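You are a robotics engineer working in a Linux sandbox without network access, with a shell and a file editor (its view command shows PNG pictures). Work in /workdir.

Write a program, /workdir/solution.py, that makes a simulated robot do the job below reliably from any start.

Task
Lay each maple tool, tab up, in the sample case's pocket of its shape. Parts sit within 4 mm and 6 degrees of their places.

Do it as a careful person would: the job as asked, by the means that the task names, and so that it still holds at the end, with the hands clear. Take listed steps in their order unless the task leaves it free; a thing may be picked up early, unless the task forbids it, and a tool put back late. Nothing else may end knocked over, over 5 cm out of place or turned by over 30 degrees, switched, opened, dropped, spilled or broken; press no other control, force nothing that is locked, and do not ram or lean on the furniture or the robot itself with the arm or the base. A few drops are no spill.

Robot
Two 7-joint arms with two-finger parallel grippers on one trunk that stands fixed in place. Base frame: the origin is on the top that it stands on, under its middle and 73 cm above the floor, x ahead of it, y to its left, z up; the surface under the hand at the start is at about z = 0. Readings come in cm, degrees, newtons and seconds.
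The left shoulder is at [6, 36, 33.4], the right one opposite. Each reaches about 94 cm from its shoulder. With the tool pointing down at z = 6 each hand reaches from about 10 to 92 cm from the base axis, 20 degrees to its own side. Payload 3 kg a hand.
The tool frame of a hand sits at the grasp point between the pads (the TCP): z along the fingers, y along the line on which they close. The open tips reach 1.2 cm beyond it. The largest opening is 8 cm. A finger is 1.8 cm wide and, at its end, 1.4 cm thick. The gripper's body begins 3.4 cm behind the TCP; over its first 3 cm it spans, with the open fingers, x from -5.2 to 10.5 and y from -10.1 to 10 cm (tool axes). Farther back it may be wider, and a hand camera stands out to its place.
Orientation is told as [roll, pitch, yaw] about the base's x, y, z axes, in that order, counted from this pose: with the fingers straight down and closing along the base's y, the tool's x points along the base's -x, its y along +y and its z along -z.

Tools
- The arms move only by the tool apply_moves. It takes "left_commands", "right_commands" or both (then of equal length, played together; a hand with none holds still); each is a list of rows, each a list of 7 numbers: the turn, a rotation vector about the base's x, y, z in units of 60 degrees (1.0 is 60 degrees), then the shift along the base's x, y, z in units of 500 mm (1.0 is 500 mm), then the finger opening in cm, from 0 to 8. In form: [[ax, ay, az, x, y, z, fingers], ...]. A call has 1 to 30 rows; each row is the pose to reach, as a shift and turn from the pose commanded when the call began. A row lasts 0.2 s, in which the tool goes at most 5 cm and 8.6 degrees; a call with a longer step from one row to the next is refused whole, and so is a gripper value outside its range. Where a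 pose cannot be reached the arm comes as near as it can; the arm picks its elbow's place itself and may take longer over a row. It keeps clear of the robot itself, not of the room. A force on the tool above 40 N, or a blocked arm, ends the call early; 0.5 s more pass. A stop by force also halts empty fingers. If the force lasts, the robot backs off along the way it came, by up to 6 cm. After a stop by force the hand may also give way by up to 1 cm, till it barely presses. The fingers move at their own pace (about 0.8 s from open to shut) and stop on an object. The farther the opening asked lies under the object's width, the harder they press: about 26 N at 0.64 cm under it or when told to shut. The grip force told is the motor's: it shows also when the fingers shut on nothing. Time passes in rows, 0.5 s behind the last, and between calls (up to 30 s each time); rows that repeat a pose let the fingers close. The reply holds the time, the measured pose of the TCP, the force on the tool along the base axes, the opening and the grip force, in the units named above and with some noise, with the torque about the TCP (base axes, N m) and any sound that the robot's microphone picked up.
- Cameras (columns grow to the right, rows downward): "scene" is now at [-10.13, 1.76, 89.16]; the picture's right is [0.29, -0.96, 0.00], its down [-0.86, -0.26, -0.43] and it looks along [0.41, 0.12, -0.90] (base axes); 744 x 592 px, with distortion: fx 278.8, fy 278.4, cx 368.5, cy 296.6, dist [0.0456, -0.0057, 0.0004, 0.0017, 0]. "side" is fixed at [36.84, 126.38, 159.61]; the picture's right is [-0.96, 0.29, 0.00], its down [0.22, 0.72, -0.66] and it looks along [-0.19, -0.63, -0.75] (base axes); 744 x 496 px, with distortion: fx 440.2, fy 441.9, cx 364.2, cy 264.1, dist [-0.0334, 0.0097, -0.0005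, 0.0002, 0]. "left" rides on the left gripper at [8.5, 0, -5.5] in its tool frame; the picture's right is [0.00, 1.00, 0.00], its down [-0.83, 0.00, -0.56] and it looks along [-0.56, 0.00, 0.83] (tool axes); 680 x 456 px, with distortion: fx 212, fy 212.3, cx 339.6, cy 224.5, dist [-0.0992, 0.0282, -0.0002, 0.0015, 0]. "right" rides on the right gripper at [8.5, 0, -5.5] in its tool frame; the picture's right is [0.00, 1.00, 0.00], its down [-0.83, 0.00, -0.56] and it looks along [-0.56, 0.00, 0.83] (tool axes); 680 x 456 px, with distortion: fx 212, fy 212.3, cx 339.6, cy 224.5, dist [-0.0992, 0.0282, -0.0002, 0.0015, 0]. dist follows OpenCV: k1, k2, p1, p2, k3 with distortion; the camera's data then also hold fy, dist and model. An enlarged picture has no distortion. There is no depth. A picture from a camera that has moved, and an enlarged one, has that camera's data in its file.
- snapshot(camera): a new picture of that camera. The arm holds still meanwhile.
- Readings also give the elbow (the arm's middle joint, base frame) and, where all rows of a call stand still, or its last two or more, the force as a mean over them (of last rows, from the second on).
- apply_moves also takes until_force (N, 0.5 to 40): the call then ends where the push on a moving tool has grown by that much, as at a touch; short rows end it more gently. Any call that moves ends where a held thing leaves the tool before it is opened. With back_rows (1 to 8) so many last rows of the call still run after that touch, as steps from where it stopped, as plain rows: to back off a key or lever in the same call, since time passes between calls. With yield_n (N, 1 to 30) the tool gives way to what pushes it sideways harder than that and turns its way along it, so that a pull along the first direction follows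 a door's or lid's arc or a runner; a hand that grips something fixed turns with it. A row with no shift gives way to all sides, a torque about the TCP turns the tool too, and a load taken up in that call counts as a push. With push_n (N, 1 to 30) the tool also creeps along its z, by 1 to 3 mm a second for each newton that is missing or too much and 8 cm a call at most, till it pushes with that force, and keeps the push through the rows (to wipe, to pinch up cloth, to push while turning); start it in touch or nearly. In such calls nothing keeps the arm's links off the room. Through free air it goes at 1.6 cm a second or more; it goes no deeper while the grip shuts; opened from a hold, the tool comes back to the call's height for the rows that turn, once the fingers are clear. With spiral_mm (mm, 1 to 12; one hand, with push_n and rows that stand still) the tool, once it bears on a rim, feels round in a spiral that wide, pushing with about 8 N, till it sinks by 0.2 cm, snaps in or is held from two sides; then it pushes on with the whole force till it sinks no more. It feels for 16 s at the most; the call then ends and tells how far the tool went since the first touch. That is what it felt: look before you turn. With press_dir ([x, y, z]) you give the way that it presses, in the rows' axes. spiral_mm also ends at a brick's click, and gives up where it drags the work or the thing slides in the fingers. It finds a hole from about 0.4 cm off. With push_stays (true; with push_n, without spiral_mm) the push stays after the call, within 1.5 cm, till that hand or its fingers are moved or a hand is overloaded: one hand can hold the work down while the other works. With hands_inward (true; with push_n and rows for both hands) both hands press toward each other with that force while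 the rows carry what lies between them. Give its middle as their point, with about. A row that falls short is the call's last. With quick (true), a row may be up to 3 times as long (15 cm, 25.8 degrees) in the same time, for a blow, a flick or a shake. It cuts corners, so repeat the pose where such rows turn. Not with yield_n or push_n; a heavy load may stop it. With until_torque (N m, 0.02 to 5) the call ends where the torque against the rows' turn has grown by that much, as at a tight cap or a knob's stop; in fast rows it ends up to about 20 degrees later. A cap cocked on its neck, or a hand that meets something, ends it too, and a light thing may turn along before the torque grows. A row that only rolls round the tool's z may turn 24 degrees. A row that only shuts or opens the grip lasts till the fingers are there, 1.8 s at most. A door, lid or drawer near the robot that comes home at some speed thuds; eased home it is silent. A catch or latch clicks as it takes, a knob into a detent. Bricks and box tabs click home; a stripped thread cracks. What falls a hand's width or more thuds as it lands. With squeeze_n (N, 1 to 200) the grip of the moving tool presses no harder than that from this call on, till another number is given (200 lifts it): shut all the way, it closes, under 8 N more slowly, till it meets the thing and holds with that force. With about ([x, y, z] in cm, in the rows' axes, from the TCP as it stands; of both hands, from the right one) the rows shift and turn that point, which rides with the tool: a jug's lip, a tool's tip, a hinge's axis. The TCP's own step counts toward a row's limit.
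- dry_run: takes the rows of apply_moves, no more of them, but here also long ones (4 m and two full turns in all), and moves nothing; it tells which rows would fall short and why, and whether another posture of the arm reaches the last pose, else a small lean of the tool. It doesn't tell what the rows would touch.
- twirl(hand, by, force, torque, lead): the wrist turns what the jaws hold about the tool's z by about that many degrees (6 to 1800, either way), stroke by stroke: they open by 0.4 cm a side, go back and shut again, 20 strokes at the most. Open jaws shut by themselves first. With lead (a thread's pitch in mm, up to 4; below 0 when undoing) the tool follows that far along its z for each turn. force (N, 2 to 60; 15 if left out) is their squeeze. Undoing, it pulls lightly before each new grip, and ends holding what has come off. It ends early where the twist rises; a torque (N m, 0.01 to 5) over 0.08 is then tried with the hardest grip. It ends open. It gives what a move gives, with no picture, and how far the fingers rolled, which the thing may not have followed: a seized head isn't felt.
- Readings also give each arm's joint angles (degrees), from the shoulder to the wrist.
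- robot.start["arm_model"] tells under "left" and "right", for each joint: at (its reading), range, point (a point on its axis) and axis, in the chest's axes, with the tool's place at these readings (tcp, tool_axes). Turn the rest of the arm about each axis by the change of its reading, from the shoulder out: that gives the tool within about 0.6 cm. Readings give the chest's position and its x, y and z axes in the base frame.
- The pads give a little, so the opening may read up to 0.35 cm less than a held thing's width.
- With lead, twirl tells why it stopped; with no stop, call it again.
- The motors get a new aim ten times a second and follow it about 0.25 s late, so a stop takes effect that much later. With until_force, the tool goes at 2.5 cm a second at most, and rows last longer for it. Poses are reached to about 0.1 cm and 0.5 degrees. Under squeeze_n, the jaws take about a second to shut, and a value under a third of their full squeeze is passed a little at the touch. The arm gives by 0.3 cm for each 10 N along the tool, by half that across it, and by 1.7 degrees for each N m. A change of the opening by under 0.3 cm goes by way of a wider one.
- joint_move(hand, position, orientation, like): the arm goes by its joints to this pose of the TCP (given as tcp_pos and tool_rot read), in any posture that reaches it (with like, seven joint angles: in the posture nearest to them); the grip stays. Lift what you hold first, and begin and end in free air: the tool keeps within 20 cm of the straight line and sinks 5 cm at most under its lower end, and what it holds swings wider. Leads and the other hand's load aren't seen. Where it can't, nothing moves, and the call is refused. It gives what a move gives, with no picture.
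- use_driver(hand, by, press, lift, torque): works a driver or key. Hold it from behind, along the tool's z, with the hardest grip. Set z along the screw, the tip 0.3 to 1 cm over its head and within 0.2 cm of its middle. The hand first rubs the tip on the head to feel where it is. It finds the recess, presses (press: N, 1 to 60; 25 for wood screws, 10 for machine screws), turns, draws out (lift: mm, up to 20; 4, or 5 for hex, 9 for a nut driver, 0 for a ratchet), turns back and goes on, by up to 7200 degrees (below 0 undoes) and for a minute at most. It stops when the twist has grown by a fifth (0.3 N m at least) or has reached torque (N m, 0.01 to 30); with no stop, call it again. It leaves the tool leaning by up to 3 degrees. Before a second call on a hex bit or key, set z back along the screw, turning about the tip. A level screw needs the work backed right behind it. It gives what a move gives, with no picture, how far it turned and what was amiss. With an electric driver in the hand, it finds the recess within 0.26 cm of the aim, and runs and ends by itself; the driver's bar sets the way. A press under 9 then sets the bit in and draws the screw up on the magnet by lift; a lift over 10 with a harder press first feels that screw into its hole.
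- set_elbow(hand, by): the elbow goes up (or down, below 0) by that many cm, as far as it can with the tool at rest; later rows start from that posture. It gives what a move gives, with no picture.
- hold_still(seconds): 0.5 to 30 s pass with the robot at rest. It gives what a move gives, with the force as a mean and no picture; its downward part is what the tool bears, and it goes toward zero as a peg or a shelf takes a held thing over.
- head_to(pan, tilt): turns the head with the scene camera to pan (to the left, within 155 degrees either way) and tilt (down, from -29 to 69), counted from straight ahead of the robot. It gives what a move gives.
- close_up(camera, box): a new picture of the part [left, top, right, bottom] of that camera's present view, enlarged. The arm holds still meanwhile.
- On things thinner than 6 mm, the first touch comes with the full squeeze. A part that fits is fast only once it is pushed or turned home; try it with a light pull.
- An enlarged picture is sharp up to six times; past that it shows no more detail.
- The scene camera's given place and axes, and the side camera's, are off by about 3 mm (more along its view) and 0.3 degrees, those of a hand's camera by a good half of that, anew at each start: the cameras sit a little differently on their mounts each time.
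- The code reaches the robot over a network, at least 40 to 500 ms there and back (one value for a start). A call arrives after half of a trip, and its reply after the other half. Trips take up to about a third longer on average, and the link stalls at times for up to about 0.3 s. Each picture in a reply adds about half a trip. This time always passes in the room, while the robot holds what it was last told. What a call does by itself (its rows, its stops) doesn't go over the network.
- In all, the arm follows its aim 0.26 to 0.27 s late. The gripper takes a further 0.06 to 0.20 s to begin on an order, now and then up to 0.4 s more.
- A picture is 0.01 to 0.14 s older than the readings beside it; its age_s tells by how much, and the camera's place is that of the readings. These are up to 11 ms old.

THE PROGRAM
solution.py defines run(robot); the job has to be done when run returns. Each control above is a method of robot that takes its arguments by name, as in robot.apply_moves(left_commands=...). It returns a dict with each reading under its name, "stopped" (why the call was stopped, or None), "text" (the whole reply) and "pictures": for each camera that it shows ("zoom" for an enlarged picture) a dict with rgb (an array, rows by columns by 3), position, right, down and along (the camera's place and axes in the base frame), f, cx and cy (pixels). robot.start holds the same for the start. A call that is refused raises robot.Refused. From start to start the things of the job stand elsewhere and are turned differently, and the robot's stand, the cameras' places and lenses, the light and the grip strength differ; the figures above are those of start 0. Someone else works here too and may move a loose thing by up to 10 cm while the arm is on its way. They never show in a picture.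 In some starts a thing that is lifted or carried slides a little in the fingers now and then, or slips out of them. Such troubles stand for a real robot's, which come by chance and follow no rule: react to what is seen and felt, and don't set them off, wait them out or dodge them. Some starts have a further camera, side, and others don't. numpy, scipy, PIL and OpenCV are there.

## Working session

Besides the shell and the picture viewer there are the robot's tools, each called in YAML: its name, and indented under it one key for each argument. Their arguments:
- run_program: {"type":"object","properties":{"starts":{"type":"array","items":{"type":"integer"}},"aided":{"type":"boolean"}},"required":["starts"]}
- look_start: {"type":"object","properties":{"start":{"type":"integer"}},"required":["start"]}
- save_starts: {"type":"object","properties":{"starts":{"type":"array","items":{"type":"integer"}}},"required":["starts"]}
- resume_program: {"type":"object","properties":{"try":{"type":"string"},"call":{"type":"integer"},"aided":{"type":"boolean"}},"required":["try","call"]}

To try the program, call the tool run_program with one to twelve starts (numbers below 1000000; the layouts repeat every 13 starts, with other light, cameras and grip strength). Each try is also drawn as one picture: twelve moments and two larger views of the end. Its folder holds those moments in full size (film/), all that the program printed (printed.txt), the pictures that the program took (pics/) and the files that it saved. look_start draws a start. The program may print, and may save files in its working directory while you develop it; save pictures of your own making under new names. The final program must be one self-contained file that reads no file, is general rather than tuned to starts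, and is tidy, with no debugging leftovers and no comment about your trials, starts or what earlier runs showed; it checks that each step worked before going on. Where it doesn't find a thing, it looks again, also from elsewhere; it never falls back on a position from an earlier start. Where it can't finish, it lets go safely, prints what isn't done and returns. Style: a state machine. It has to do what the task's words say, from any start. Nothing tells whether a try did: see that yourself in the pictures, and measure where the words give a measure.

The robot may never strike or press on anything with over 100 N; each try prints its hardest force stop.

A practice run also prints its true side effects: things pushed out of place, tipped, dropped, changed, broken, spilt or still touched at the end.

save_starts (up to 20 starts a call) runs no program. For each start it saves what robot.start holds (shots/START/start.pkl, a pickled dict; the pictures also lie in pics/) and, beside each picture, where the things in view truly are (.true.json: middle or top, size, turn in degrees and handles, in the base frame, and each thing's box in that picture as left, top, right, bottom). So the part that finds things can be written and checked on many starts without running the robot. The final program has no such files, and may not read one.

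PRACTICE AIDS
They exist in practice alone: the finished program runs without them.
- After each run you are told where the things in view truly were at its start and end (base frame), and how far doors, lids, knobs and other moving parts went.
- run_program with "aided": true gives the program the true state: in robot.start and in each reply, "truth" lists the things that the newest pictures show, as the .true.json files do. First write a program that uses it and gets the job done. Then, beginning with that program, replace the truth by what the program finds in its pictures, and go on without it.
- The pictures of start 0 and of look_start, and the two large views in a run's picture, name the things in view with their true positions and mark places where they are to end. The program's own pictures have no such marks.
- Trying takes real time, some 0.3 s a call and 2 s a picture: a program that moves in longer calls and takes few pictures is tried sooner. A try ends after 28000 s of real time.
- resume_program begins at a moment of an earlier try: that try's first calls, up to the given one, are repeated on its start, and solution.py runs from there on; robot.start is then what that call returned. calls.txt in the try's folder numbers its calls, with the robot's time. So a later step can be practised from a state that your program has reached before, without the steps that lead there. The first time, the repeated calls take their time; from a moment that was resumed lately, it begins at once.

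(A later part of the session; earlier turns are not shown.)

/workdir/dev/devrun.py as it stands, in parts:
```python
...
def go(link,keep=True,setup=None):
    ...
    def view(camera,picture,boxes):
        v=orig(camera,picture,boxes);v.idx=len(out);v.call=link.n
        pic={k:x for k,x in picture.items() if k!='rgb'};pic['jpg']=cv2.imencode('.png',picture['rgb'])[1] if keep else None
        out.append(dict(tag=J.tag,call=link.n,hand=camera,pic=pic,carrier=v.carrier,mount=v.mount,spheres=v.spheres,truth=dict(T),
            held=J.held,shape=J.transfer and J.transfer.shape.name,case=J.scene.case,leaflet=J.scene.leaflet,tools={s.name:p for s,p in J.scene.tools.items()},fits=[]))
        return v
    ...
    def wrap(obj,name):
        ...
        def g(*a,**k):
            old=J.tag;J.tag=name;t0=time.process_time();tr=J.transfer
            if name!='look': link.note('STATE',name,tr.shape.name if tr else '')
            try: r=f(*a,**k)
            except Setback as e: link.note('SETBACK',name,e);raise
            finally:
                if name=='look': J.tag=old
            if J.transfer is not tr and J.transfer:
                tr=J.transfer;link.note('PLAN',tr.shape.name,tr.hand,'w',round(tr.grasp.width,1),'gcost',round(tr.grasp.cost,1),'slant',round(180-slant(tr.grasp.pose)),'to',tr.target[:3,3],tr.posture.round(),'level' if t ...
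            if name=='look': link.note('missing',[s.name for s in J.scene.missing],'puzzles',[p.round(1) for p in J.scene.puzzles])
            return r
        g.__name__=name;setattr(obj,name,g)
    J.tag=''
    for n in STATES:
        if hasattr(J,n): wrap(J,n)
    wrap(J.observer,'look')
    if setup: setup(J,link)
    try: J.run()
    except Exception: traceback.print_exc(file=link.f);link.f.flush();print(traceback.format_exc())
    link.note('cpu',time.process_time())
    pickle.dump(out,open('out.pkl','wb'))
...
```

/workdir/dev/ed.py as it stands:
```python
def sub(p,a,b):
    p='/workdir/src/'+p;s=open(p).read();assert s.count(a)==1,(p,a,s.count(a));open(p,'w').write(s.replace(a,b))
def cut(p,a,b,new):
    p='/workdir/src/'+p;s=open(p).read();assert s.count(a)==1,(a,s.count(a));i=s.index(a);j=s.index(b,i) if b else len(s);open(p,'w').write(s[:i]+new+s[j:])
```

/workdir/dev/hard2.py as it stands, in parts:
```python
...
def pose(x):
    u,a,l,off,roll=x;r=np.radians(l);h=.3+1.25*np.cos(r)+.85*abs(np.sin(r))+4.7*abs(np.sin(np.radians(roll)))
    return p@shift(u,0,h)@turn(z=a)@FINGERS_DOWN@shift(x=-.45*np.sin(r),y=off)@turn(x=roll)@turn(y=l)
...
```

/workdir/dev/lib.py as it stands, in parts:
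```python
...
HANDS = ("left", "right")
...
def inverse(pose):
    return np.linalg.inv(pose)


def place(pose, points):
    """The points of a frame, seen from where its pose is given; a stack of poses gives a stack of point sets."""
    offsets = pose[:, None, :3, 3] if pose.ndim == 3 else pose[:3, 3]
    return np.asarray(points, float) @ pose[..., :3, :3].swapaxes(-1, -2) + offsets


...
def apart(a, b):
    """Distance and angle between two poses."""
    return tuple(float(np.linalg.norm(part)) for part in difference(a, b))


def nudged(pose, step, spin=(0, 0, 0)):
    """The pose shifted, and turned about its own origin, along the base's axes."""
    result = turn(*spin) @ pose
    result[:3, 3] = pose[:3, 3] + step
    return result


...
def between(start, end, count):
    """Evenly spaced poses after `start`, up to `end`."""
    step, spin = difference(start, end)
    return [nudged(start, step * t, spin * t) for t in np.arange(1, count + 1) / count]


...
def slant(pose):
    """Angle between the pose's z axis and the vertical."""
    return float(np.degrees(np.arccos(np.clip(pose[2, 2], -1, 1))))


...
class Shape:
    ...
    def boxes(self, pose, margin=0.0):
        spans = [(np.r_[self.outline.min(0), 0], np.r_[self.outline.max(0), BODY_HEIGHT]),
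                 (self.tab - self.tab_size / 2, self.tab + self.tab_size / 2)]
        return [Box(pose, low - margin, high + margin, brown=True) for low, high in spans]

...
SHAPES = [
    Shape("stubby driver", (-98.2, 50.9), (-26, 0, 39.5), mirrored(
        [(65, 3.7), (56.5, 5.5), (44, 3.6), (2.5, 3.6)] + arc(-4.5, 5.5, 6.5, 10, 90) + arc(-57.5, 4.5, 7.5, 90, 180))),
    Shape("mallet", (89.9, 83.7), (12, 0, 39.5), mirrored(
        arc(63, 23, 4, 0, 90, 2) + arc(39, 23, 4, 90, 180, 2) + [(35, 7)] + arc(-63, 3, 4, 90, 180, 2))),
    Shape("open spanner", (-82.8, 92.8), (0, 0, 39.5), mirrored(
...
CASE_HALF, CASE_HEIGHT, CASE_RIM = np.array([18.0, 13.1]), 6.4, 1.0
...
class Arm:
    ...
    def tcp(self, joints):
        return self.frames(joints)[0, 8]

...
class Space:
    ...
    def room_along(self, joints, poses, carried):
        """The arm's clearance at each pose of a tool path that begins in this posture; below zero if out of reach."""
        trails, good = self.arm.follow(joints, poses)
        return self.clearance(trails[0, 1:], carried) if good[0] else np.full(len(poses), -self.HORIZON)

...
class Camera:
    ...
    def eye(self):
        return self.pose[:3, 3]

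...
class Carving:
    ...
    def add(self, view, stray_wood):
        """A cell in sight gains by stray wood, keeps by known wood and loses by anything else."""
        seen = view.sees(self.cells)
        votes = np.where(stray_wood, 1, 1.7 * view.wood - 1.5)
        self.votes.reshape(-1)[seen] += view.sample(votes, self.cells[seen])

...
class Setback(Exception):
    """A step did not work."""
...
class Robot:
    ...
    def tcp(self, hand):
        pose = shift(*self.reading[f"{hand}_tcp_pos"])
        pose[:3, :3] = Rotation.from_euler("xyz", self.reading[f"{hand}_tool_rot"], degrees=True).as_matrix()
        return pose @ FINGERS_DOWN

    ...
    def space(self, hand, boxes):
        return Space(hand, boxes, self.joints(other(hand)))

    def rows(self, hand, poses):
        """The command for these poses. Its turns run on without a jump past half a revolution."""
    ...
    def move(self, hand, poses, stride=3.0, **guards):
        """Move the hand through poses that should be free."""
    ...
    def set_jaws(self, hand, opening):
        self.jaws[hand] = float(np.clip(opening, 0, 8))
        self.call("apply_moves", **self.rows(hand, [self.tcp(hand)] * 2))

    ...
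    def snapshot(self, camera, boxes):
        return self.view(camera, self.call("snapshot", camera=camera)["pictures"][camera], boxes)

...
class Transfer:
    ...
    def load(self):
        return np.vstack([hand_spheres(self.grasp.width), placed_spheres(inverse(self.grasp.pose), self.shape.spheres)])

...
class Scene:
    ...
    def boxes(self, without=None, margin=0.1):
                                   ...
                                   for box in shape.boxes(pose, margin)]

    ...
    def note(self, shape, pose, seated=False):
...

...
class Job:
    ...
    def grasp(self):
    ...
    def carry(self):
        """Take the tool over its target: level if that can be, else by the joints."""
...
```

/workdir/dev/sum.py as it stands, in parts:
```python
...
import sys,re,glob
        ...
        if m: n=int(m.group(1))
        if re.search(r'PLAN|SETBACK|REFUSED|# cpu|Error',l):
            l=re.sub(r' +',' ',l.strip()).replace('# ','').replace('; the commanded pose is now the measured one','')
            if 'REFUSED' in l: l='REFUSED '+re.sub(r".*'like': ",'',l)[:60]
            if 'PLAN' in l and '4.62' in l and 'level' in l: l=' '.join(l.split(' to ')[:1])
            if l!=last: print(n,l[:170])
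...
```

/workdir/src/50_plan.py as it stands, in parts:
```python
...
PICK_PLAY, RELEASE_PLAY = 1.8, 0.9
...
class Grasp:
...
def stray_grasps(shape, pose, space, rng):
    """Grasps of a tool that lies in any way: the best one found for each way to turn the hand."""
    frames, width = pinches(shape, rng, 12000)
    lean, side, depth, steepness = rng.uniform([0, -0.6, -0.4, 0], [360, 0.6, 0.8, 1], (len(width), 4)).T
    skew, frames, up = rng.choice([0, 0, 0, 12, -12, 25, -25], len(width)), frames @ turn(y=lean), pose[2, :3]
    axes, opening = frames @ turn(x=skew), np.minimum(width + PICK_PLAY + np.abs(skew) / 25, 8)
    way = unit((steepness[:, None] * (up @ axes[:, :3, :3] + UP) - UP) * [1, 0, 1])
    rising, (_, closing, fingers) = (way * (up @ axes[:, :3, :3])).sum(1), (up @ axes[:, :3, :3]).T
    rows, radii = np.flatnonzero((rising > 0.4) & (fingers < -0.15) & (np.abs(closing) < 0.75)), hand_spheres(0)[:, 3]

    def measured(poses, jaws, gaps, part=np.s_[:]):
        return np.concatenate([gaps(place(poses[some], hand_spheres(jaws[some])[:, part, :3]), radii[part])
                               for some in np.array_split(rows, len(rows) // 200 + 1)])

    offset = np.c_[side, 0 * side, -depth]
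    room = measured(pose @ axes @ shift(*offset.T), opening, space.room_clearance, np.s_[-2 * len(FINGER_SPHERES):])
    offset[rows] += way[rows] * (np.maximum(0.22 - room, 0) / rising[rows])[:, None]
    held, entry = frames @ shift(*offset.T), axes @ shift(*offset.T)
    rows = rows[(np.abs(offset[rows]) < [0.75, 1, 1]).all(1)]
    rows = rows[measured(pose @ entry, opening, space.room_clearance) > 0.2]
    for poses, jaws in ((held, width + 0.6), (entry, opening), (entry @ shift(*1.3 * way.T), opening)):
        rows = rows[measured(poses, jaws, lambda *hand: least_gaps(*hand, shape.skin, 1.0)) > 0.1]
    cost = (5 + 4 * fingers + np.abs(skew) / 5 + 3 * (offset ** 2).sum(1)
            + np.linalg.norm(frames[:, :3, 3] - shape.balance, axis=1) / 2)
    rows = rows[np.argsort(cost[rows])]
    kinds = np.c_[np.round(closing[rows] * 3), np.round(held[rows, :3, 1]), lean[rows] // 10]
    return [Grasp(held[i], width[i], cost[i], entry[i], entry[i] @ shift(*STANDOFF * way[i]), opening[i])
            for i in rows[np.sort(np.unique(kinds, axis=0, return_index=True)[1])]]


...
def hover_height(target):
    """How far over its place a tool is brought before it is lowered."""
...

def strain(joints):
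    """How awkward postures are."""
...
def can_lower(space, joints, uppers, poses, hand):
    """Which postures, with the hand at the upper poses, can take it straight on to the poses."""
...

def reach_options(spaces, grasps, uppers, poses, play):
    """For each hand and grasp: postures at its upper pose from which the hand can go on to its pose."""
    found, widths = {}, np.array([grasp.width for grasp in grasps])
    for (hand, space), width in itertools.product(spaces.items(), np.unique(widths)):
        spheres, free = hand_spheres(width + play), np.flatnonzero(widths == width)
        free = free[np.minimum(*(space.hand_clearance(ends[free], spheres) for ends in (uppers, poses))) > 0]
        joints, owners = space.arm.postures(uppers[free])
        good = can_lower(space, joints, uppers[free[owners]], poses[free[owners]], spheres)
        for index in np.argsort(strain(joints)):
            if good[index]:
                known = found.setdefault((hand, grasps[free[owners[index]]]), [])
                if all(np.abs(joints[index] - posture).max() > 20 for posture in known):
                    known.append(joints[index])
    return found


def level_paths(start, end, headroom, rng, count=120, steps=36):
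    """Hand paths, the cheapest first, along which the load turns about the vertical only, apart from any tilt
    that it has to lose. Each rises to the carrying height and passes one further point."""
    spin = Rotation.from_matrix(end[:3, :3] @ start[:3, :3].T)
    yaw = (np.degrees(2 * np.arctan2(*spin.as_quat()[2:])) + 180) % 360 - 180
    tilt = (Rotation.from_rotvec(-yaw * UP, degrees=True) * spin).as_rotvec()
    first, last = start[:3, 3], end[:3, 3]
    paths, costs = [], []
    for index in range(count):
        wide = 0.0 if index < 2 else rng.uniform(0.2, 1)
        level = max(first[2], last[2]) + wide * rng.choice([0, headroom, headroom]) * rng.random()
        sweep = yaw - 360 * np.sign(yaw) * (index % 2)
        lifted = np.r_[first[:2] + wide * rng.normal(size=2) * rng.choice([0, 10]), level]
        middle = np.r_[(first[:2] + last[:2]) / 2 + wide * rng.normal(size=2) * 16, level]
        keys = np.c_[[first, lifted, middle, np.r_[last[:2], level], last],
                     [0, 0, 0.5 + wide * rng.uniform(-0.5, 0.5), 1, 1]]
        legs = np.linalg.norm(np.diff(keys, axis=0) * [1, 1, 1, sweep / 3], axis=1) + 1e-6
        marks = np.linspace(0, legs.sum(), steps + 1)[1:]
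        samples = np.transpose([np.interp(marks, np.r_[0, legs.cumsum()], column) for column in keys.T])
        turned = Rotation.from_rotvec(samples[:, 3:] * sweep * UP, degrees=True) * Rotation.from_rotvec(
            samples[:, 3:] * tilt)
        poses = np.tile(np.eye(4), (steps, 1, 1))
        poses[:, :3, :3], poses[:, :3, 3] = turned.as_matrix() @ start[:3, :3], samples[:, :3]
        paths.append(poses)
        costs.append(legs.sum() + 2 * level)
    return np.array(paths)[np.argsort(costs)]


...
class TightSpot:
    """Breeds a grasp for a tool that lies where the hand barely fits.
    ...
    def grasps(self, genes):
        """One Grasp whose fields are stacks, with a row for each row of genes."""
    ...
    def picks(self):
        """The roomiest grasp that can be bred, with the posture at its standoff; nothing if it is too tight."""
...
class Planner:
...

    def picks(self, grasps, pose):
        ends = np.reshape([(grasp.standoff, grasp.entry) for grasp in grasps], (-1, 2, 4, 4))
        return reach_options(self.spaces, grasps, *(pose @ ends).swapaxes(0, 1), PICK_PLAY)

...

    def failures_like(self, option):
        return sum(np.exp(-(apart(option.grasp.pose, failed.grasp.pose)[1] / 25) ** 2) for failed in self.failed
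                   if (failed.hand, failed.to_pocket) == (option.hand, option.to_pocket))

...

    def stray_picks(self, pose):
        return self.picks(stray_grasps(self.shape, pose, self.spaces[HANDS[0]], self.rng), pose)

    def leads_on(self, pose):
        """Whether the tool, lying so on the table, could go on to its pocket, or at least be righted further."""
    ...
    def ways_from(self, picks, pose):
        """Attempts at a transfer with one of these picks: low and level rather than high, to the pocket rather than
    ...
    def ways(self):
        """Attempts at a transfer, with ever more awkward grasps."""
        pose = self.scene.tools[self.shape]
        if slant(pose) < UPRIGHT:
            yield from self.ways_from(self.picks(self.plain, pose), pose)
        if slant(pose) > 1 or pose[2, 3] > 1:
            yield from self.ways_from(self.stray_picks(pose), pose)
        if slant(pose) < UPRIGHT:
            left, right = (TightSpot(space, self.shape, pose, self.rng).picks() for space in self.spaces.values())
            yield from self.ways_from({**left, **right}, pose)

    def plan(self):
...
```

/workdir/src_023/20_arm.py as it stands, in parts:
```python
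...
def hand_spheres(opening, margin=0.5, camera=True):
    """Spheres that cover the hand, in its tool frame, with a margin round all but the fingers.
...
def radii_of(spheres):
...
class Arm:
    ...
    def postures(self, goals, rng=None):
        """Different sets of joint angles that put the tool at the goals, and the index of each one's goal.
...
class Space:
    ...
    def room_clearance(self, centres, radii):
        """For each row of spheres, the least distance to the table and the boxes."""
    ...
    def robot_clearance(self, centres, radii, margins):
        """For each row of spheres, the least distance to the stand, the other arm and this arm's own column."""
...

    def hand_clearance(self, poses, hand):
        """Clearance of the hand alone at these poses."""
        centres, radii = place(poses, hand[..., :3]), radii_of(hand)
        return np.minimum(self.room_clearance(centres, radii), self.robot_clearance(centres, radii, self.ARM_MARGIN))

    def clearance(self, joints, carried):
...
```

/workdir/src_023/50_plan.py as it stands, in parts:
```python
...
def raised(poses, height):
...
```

```bash
cd /workdir/dev; export OMP_NUM_THREADS=1 OPENBLAS_NUM_THREADS=1; cat > e1.py <<'EOF'
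from ed import *
sub('50_plan.py','''    rows = rows[measured(pose @ entry, opening, space.room_clearance) > 0.2]
''','''    rows = rows[measured(pose @ entry, opening, space.spheres_clearance) > 0.2]
''')
sub('20_arm.py','''    def hand_clearance(self, poses, hand):
        """Clearance of the hand alone at these poses."""
        centres, radii = place(poses, hand[..., :3]), radii_of(hand)
        return np.minimum(self.room_clearance(centres, radii), self.robot_clearance(centres, radii, self.ARM_MARGIN))
''','''    def spheres_clearance(self, centres, radii):
        return np.minimum(self.room_clearance(centres, radii), self.robot_clearance(centres, radii, self.ARM_MARGIN))

    def hand_clearance(self, poses, hand):
        """Clearance of the hand alone at these poses."""
        return self.spheres_clearance(place(poses, hand[..., :3]), radii_of(hand))
''')
cut('50_plan.py','def reach_options','def level_paths','''def reach_options(space, grasps, uppers, poses, play, rng=None):
    """For the hand and each grasp: postures at its upper pose from which the hand can go on to its pose.

    With `rng`, contorted postures are tried."""
    found, widths = {}, np.array([grasp.width for grasp in grasps]).round(1)
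    for width in np.unique(widths):
        spheres, free = hand_spheres(width + play), np.flatnonzero(widths == width)
        free = free[np.minimum(*(space.hand_clearance(ends[free], spheres) for ends in (uppers, poses))) > 0]
        joints, owners = space.arm.postures(uppers[free], rng)
        good = can_lower(space, joints, uppers[free[owners]], poses[free[owners]], spheres)
        for index in np.argsort(strain(joints)):
            if good[index]:
                known = found.setdefault((space.arm.hand, grasps[free[owners[index]]]), [])
                if all(np.abs(joints[index] - posture).max() > 20 for posture in known):
                    known.append(joints[index])
    return found


def merged(reaches):
    return {key: postures for reach in reaches for key, postures in reach.items()}


''')
cut('50_plan.py','    def picks(self, grasps, pose):','    def failures_like','''    def picks(self, grasps, pose, hands=HANDS, rng=None):
        ends = pose @ np.reshape([(grasp.standoff, grasp.entry) for grasp in grasps], (-1, 2, 4, 4)).swapaxes(0, 1)
        return merged(reach_options(self.spaces[hand], grasps, *ends, PICK_PLAY, rng) for hand in hands)

    def stray_picks(self, pose, rng=None):
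        return merged(self.picks(stray_grasps(self.shape, pose, self.spaces[hand], self.rng), pose, [hand], rng)
                      for hand in HANDS)

    def puts(self, grasps, target):
        poses = target @ np.reshape([grasp.pose for grasp in grasps], (-1, 4, 4))
        uppers = raised(poses, hover_height(target))
        return merged(reach_options(space, grasps, uppers, poses, RELEASE_PLAY) for space in self.spaces.values())

''')
sub('50_plan.py','''    def stray_picks(self, pose):
        return self.picks(stray_grasps(self.shape, pose, self.spaces[HANDS[0]], self.rng), pose)

''','')
sub('50_plan.py','''        if slant(pose) > 1 or pose[2, 3] > 1:
            yield from self.ways_from(self.stray_picks(pose), pose)
''','''        for rng in (None, self.rng, self.rng) if slant(pose) > 1 or pose[2, 3] > 1 else ():
            yield from self.ways_from(self.stray_picks(pose, rng), pose)
''')
sub('50_plan.py','''            left, right = (TightSpot(space, self.shape, pose, self.rng).picks() for space in self.spaces.values())
            yield from self.ways_from({**left, **right}, pose)
''','''            spots = [TightSpot(space, self.shape, pose, self.rng) for space in self.spaces.values()]
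            yield from self.ways_from(merged(spot.picks() for spot in spots), pose)
''')
EOF
python e1.py; python build.py; python right2.py x 36 84 32 88 10 56 27
```

```text
36 4 open spanner  [ 27. -13.] 121:lw1.5c7J>90 90:lw4.0c3>0 0:lw4.0c4>P 15
84 8 dusting brush  [ 24. -16.] 90:rw1.5c11s>90 90:rw3.0c6>15 0:rw0.8c1>P 6
32 11 open spanner  [34.  0.] 90:lw4.0c2>60 0:lw4.0c4>P 20
88 6 open spanner  [-32. -11.] 121:rw1.5c7>90 90:rw4.0c4>0 0:rw4.0c4>P 18
10 10 try square  [-25.  -6.] 153:lw1.9c4>153 153:lw1.9c3>90 90:lw4.0c3>0 0:lw0.8c1>P 17
56 4 dusting brush  [-17. -23.] 90:lw1.5c14s>90 90:lw3.0c6>15 0:lw0.8c2>P 6
27 0 dusting brush foam [  9. -11.] 90:lw1.5c4>90 90:rw3.0c6>15 0:lw0.8c1>P 7
```

```bash
cd /workdir/dev; df -h /workdir | tail -1; du -sh ../runs; sed -i "s/cv2.imencode('.png',picture\['rgb'\])/cv2.imencode('.jpg',picture['rgb'],[cv2.IMWRITE_JPEG_QUALITY,97,cv2.IMWRITE_JPEG_SAMPLING_FACTOR,cv2.IMWRITE_JPEG_SAMPLING_FACTOR_444])/" devrun.py; python - <<'EOF'
import re
s=open('/workdir/dev/devrun.py').read()
s=s.replace("""'to',tr.target[:3,3],tr.posture""","""'to',tr.target[:3,3],'tilt',round(slant(J.scene.tools.get(tr.shape,np.eye(4)))),'>',round(slant(tr.target)),'skew',round(apart(tr.grasp.pose,tr.grasp.entry)[1]),tr.posture""")
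s=s.replace("""    J.tag=''
""","""    note=J.scene.note
    def noted(shape,pose,seated=False):
        t=T.get('maple '+shape.name);note(shape,pose,seated)
        if t and (J.tag in('examine','look','release') and not seated or t.get('tilt',0)>2):
            link.note('NOTE',shape.name,'seated' if seated else '',pose[:3,3],'tilt',round(slant(pose)),'true tilt',t.get('tilt'),'dist',np.linalg.norm(place(pose,[0,0,1.75])-t['centre']).round(2))
    J.scene.note=noted
    J.tag=''
""")
open('/workdir/dev/devrun.py','w').write(s)
EOF
cat > drops.py <<'EOF'
"""dev hook: lets go of tools in mid-carry, to exercise the recovery"""
from lib import *
def setup(J,l,first=0,rough=True,seed=0,limit=2200):
    l.limit=limit;done=set(SHAPES[:first]);rng=np.random.default_rng(seed);carry=J.carry;R=J.robot
    def dropping():
        tr=J.transfer
        if tr.shape in done or tr.path is None or not tr.to_pocket: return carry()
        done.add(tr.shape);h=tr.hand;tools=tr.path@J.held
        local=np.abs(place(inverse(J.scene.case),tools[:,:3,3]))[:,:2];near=np.flatnonzero((local<CASE_HALF+3).all(1)&(tools[:,2,3]>9))
        k=rng.choice(near) if rng.random()<.75 else rng.integers(8,30)
        R.move(h,tr.path[:k+1])
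        if rough:
            up=raised(R.tcp(h),rng.uniform(2,6));goal=nudged(up,[0,0,0],rng.uniform(-1,1,3)*[45,45,0]);way=[up,*between(up,goal,6)]
            if R.space(h,J.scene.boxes()).room_along(R.joints(h),way,tr.load).min()>.5: R.move(h,way)
        R.set_jaws(h,tr.grasp.width+2);R.set_jaws(h,0);l.snapshot(camera='scene');t=l.T['maple '+tr.shape.name]
        l.note('DROP',tr.shape.name,place(inverse(J.scene.case),t['centre']).round(1),'tilt',t.get('tilt'))
        raise Setback('dev drop')
    dropping.__name__='carry';J.carry=dropping
EOF
sed -i "s/PLAN|SETBACK|REFUSED|# cpu|Error/PLAN|SETBACK|REFUSED|# cpu|Error|DROP|NOTE.*tilt [1-9]/; s/'4.62' in l/re.search(r'4.6\\\\d?\\\\] tilt 0',l)/" sum.py
cat > ../solution.py <<'EOF'
import sys; sys.path.insert(0,'/workdir/dev')
import devrun,drops
def run(link): devrun.go(link,setup=lambda J,l:drops.setup(J,l))
EOF
python -c "
import pickle;O=pickle.load(open('/workdir/runs/023_start14/out.pkl','rb'));print(O[22]['truth']['maple dusting brush'])"
```

```text
/dev/vda        252G  4.9G   77G   6% /
3.2G	../runs
{'name': 'maple dusting brush', 'centre': [52.0, -25.2, 1.8], 'size': [11.0, 2.1, 3.5], 'yaw': -73.0, 'tilt': 7, 'foot_top_z': [-0.1, 3.7]}
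```

run_program:
  starts: [8]
  aided: true

```text
start 8: the program ran to its end; ended at 2439 s after 1308 calls; force stops 0; side effects: none; picture: runs/024_start8/film.png
truly, at the start (base frame, cm): maple open spanner middle [11.9, -21.5, 1.8], turned -78.0 degrees; maple mallet middle [21.7, 45.8, 1.8], turned 3.0 degrees; maple stubby driver middle [41.3, -47.3, 1.8], turned -53.0 degrees; maple tape measure middle [5.6, 23.0, 1.8], turned 4.0 degrees; maple pliers middle [38.6, -31.1, 1.8], turned -71.0 degrees; maple ring spanner middle [31.1, 28.5, 1.8], turned 85.0 degrees; maple plumb bob middle [42.3, 23.6, 1.8], turned -8.0 degrees; maple dusting brush middle [22.7, -25.8, 1.8], turned -124.0 degrees; maple magnifier middle [19.5, -50.6, 1.8], turned 78.0 degrees; maple clamp middle [45.7, 34.5, 1.8], turned 91.0 degrees; maple try square middle [48.6, 47.1, 1.8], turned 159.0 degrees; maple angle key middle [19.6, -36.9, 1.8], turned -63.0 degrees; maple pocket level middle [17.5, 24.1, 1.8], turned -35.0 degrees; sample case lid middle [51.9, 0.0, 18.5], turned to 102.0 degrees (shut 0.0, open 102.0); sample case middle [32.5, 0.0, 3.2], turned -90.0 degrees
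truly, at the end (base frame, cm): maple open spanner middle [41.8, 8.3, 6.4], turned -89.0 degrees; maple mallet middle [40.8, -8.9, 6.4], turned -90.0 degrees; maple stubby driver middle [37.8, 9.9, 6.4], turned -90.0 degrees; maple tape measure middle [35.6, -0.1, 6.4], turned -90.0 degrees; maple pliers middle [34.5, -9.9, 6.4], turned -90.0 degrees; maple ring spanner middle [33.7, 10.0, 6.4], turned -90.0 degrees; maple plumb bob middle [30.9, 0.5, 6.4], turned -90.0 degrees; maple dusting brush middle [30.3, -10.6, 6.4], turned -92.0 degrees; maple magnifier middle [28.6, 11.0, 6.4], turned -91.0 degrees; maple clamp middle [26.5, -0.3, 6.4], turned -92.0 degrees; maple try square middle [25.5, -10.6, 6.4], turned -90.0 degrees; maple angle key middle [23.9, 10.6, 6.4], turned -90.0 degrees; maple pocket level middle [23.6, -8.7, 6.4], turned 90.0 degrees
truly, parts that move: sample case lid turns from 0 (shut) to 102 (open) degrees: 102 at the start, 102 to 102 on the way, 102 at the end; sample case latch turns from 0 (shut) to 125 (open) degrees: 125 at the start, 125 to 125 on the way, 125 at the end
carry: dev drop
The stubby driver is in its pocket.
carry: dev drop
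The mallet is in its pocket.
carry: the right arm found no way to [ 38. -52.   7.]
carry: dev drop
The open spanner is in its pocket.
carry: dev drop
The ring spanner is in its pocket.
carry: dev drop
The pliers is in its pocket.
carry: dev drop
The tape measure is in its pocket.
carry: dev drop
The magnifier is in its pocket.
carry: dev drop
carry: the left hand was stopped: stopped in row 15 (left hand): the held thing left the tool; the commanded pose is now the measured one
The plumb bob is in its pocket.
carry: dev drop
The clamp is in its pocket.
carry: dev drop
The dusting brush is in its pocket.
carry: dev drop
The pocket level is in its pocket.
carry: dev drop
grasp: the fingers did not get hold of the angle key
grasp: the fingers did not get hold of the angle key
The angle key is in its pocket.
carry: the left hand was stopped: stopped in row 9 (left hand): the held thing left the tool; the commanded pose is now the measured one
The try square is in its pocket.
All tools are in their pockets.
```

```bash
cd /workdir; python dev/sum.py 024 | grep -v "dev drop" | sed -E 's/ \[ ?-?[0-9]+\. .*\] (level|JOINTS)/ \1/; s/ cpu.*//' | cut -c1-140
```

```text
== 024_start8
78 PLAN stubby driver right w 4.0 gcost 3.0 slant 0
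91 DROP stubby driver [5.4 6.8 7.6] tilt 0
115 PLAN stubby driver left w 4.0 gcost 3.0 slant 0
143 PLAN mallet left w 0.8 gcost 4.2 slant 50 to [27.22 53.8 0. ] tilt 0 > 0 skew 0 level
158 PLAN mallet left w 4.0 gcost 5.5 slant 30
172 DROP mallet [-7.6 -2.4 7.6] tilt 0
196 PLAN mallet right w 4.0 gcost 3.0 slant 0
222 PLAN open spanner right w 0.8 gcost 5.3 slant 10 to [ 38.39 -51.9 0. ] tilt 0 > 0 skew 20 JOINTS
234 REFUSED [62.6, -32.6, -20.0, 162.2, -47.6, 30.7, -95.9]} it found no
234 REFUSED [72.8, -10.9, -43.8, 136.6, -77.1, -16.6, -99.9]} it found n
234 REFUSED [56.9, -10.6, -25.1, 141.7, -58.8, -13.2, -101.6]} it found 
234 REFUSED [43.8, -14.0, -21.0, 138.8, -36.8, -14.2, -113.0]} it found 
234 SETBACK carry the right arm found no way to [ 38. -52. 7.]
261 NOTE open spanner [23.03 13.92 6.44] tilt 1 true tilt 0 dist 0.09
261 PLAN open spanner right w 4.0 gcost 3.8 slant 10 to [41.8 8.3 4.62] tilt 1 > 0 skew 0 level
281 DROP open spanner [-11.4 -1.4 7.9] tilt 3
315 NOTE open spanner [31.17 11.48 6.25] tilt 2 true tilt 3 dist 0.16
315 PLAN open spanner left w 4.0 gcost 3.8 slant 10 to [41.8 8.3 4.62] tilt 2 > 0 skew 0 level
325 NOTE open spanner [31.17 11.49 6.25] tilt 2 true tilt 3 dist 0.16
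343 PLAN ring spanner right w 0.8 gcost 0.0 slant 0
367 DROP ring spanner [-10.4 1.8 7.6] tilt 0
388 PLAN ring spanner left w 0.8 gcost 0.0 slant 0
409 PLAN pliers left w 0.8 gcost 0.0 slant 0
424 DROP pliers [14.9 3. 8. ] tilt 4
447 NOTE pliers [ 35.53 -14.95 6.24] tilt 5 true tilt 4 dist 0.09
447 PLAN pliers right w 0.8 gcost 0.0 slant 0 to [34.52 -9.99 4.62] tilt 5 > 0 skew 0 level
451 NOTE pliers [ 35.42 -14.99 6.24] tilt 5 true tilt 4 dist 0.11
467 PLAN tape measure left w 2.6 gcost 8.9 slant 50
487 DROP tape measure [-9.9 -1.3 7.7] tilt 3
509 NOTE tape measure [31.29 9.93 5.75] tilt 0 true tilt 3 dist 0.22
509 PLAN tape measure right w 0.8 gcost 2.6 slant 10
521 NOTE tape measure [31.18 9.93 5.75] tilt 0 true tilt 3 dist 0.2
543 PLAN magnifier right w 3.2 gcost 7.2 slant 50
560 DROP magnifier [-7.1 -5.9 7.6] tilt 0
581 PLAN magnifier right w 0.8 gcost 0.0 slant 0
607 PLAN plumb bob right w 0.8 gcost 1.8 slant 0
622 DROP plumb bob [-6.8 -1.3 6.6] tilt 105
645 NOTE plumb bob [29.86 7.77 7.14] tilt 102 true tilt 105 dist 0.18
645 PLAN plumb bob left w 1.5 gcost 3.0 slant 90 to [32.11 55.77 1.25] tilt 102 > 102 skew 0 level
649 NOTE plumb bob [29.87 7.84 7.14] tilt 102 true tilt 105 dist 0.18
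660 NOTE plumb bob [31.7 55.72 0.96] tilt 90 true tilt 90 dist 0.11
666 PLAN plumb bob left w 2.9 gcost 2.7 slant 77 to [28.94 47.94 0.22] tilt 90 > 15 skew 0 level
670 NOTE plumb bob [31.7 55.48 0.96] tilt 90 true tilt 90 dist 0.2
689 PLAN plumb bob left w 0.8 gcost 2.5 slant 30
698 SETBACK carry the left hand was stopped: stopped in row 15 (left hand): the held thing left the tool
717 NOTE plumb bob [31.26 38.93 1.07] tilt 90 true tilt 90 dist 0.08
717 PLAN plumb bob left w 2.9 gcost 3.4 slant 57 to [31.14 55.8 0.46] tilt 90 > 30 skew 0 level
721 NOTE plumb bob [31.31 38.95 1.07] tilt 90 true tilt 90 dist 0.1
738 PLAN plumb bob left w 0.8 gcost 0.8 slant 10
773 PLAN clamp right w 3.5 gcost 3.0 slant 0
795 DROP clamp [-15.4 2. 8. ] tilt 5
821 NOTE clamp [34.53 15.48 6.19] tilt 5 true tilt 5 dist 0.1
821 PLAN clamp right w 3.5 gcost 4.8 slant 0 to [26.44 -0.49 4.62] tilt 5 > 0 skew 0 level
833 NOTE clamp [34.58 15.49 6.19] tilt 5 true tilt 5 dist 0.07
851 PLAN dusting brush left w 0.8 gcost 2.6 slant 10
873 DROP dusting brush [ 7. -1. 6.6] tilt 90
899 NOTE dusting brush [31.84 -8.7 6.67] tilt 90 true tilt 90 dist 0.07
899 PLAN dusting brush left w 3.0 gcost 6.0 slant 67 to [ 37.61 -37.28 0.18] tilt 90 > 15 skew 0 level
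910 NOTE dusting brush [31.82 -8.73 6.67] tilt 90 true tilt 90 dist 0.08
930 PLAN dusting brush left w 0.8 gcost 0.0 slant 0
954 PLAN pocket level right w 0.8 gcost 10.4 slant 27
975 DROP pocket level [ 4.6 -9.1 7.9] tilt 13
999 NOTE pocket level [23.07 -4.46 6.17] tilt 10 true tilt 13 dist 0.06
999 PLAN pocket level left w 0.8 gcost 0.0 slant 0 to [23.64 -8.89 4.62] tilt 10 > 0 skew 0 level
1010 NOTE pocket level [23.02 -4.63 6.17] tilt 10 true tilt 13 dist 0.14
1028 PLAN angle key right w 3.4 gcost 7.2 slant 50 to [ 33.14 -53.33 0. ] tilt 0 > 0 skew 0 level
1047 PLAN angle key right w 0.8 gcost 0.8 slant 10
1062 DROP angle key [ 2.5 -6.2 6.2] tilt 105
1092 NOTE angle key [27.74 -1.43 6.81] tilt 104 true tilt 105 dist 0.21
1092 PLAN angle key right w 3.4 gcost 8.7 slant 95 to [ 32.18 -29.54 0.25] tilt 104 > 30 skew 25 level
1096 NOTE angle key [27.59 -1.44 6.81] tilt 104 true tilt 105 dist 0.19
1101 SETBACK grasp the fingers did not get hold of the angle key
1121 NOTE angle key [27.52 -1.17 6.74] tilt 105 true tilt 107 dist 0.09
1121 PLAN angle key left w 3.4 gcost 6.6 slant 70 to [ 38.47 -31.49 0.11] tilt 105 > 15 skew 12 level
1130 NOTE angle key [27.84 -1.04 6.74] tilt 105 true tilt 107 dist 0.31
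1134 SETBACK grasp the fingers did not get hold of the angle key
1159 NOTE angle key [27.59 -1.17 6.76] tilt 105 true tilt 106 dist 0.1
1159 PLAN angle key left w 3.4 gcost 8.9 slant 48 to [42.72 31.92 0. ] tilt 105 > 0 skew 12 level
1171 NOTE angle key [27.59 -1.12 6.76] tilt 105 true tilt 106 dist 0.12
1190 PLAN angle key right w 0.8 gcost 0.0 slant 0
1215 PLAN try square left w 0.8 gcost 0.0 slant 0
1241 PLAN try square left w 0.8 gcost 0.8 slant 10
1267
```

```bash
cd /workdir; wc -l src/*.py; ls runs | tail -20; cat dev/wrapper.py; cat dev/build.py
```

```text
   122 src/00_head.py
   191 src/10_shapes.py
   310 src/20_arm.py
   388 src/30_vision.py
   158 src/40_robot.py
    28 src/45_look.py
   448 src/50_plan.py
    78 src/55_scene.py
   124 src/58_observer.py
   373 src/60_job.py
  2220 total
013_start4
014_start14
014_start16
014_start18
014_start20
014_start21
014_start23
015_start14
015_start18
015_start21
015_start23
016_start14
017_start14
018_start14
019_start14
020_start14
021_start14
022_start14
023_start14
024_start8
import sys; sys.path.insert(0,'/workdir/dev')
import devrun
def run(link): devrun.go(link)
import glob,sys
def text(): return ''.join(open(f).read() for f in sorted(glob.glob('/workdir/src/*.py')))
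if __name__=='__main__':
    open('/workdir/dev/lib.py','w').write(text())
    if len(sys.argv)>1: open('/workdir/solution.py','w').write(text())
```

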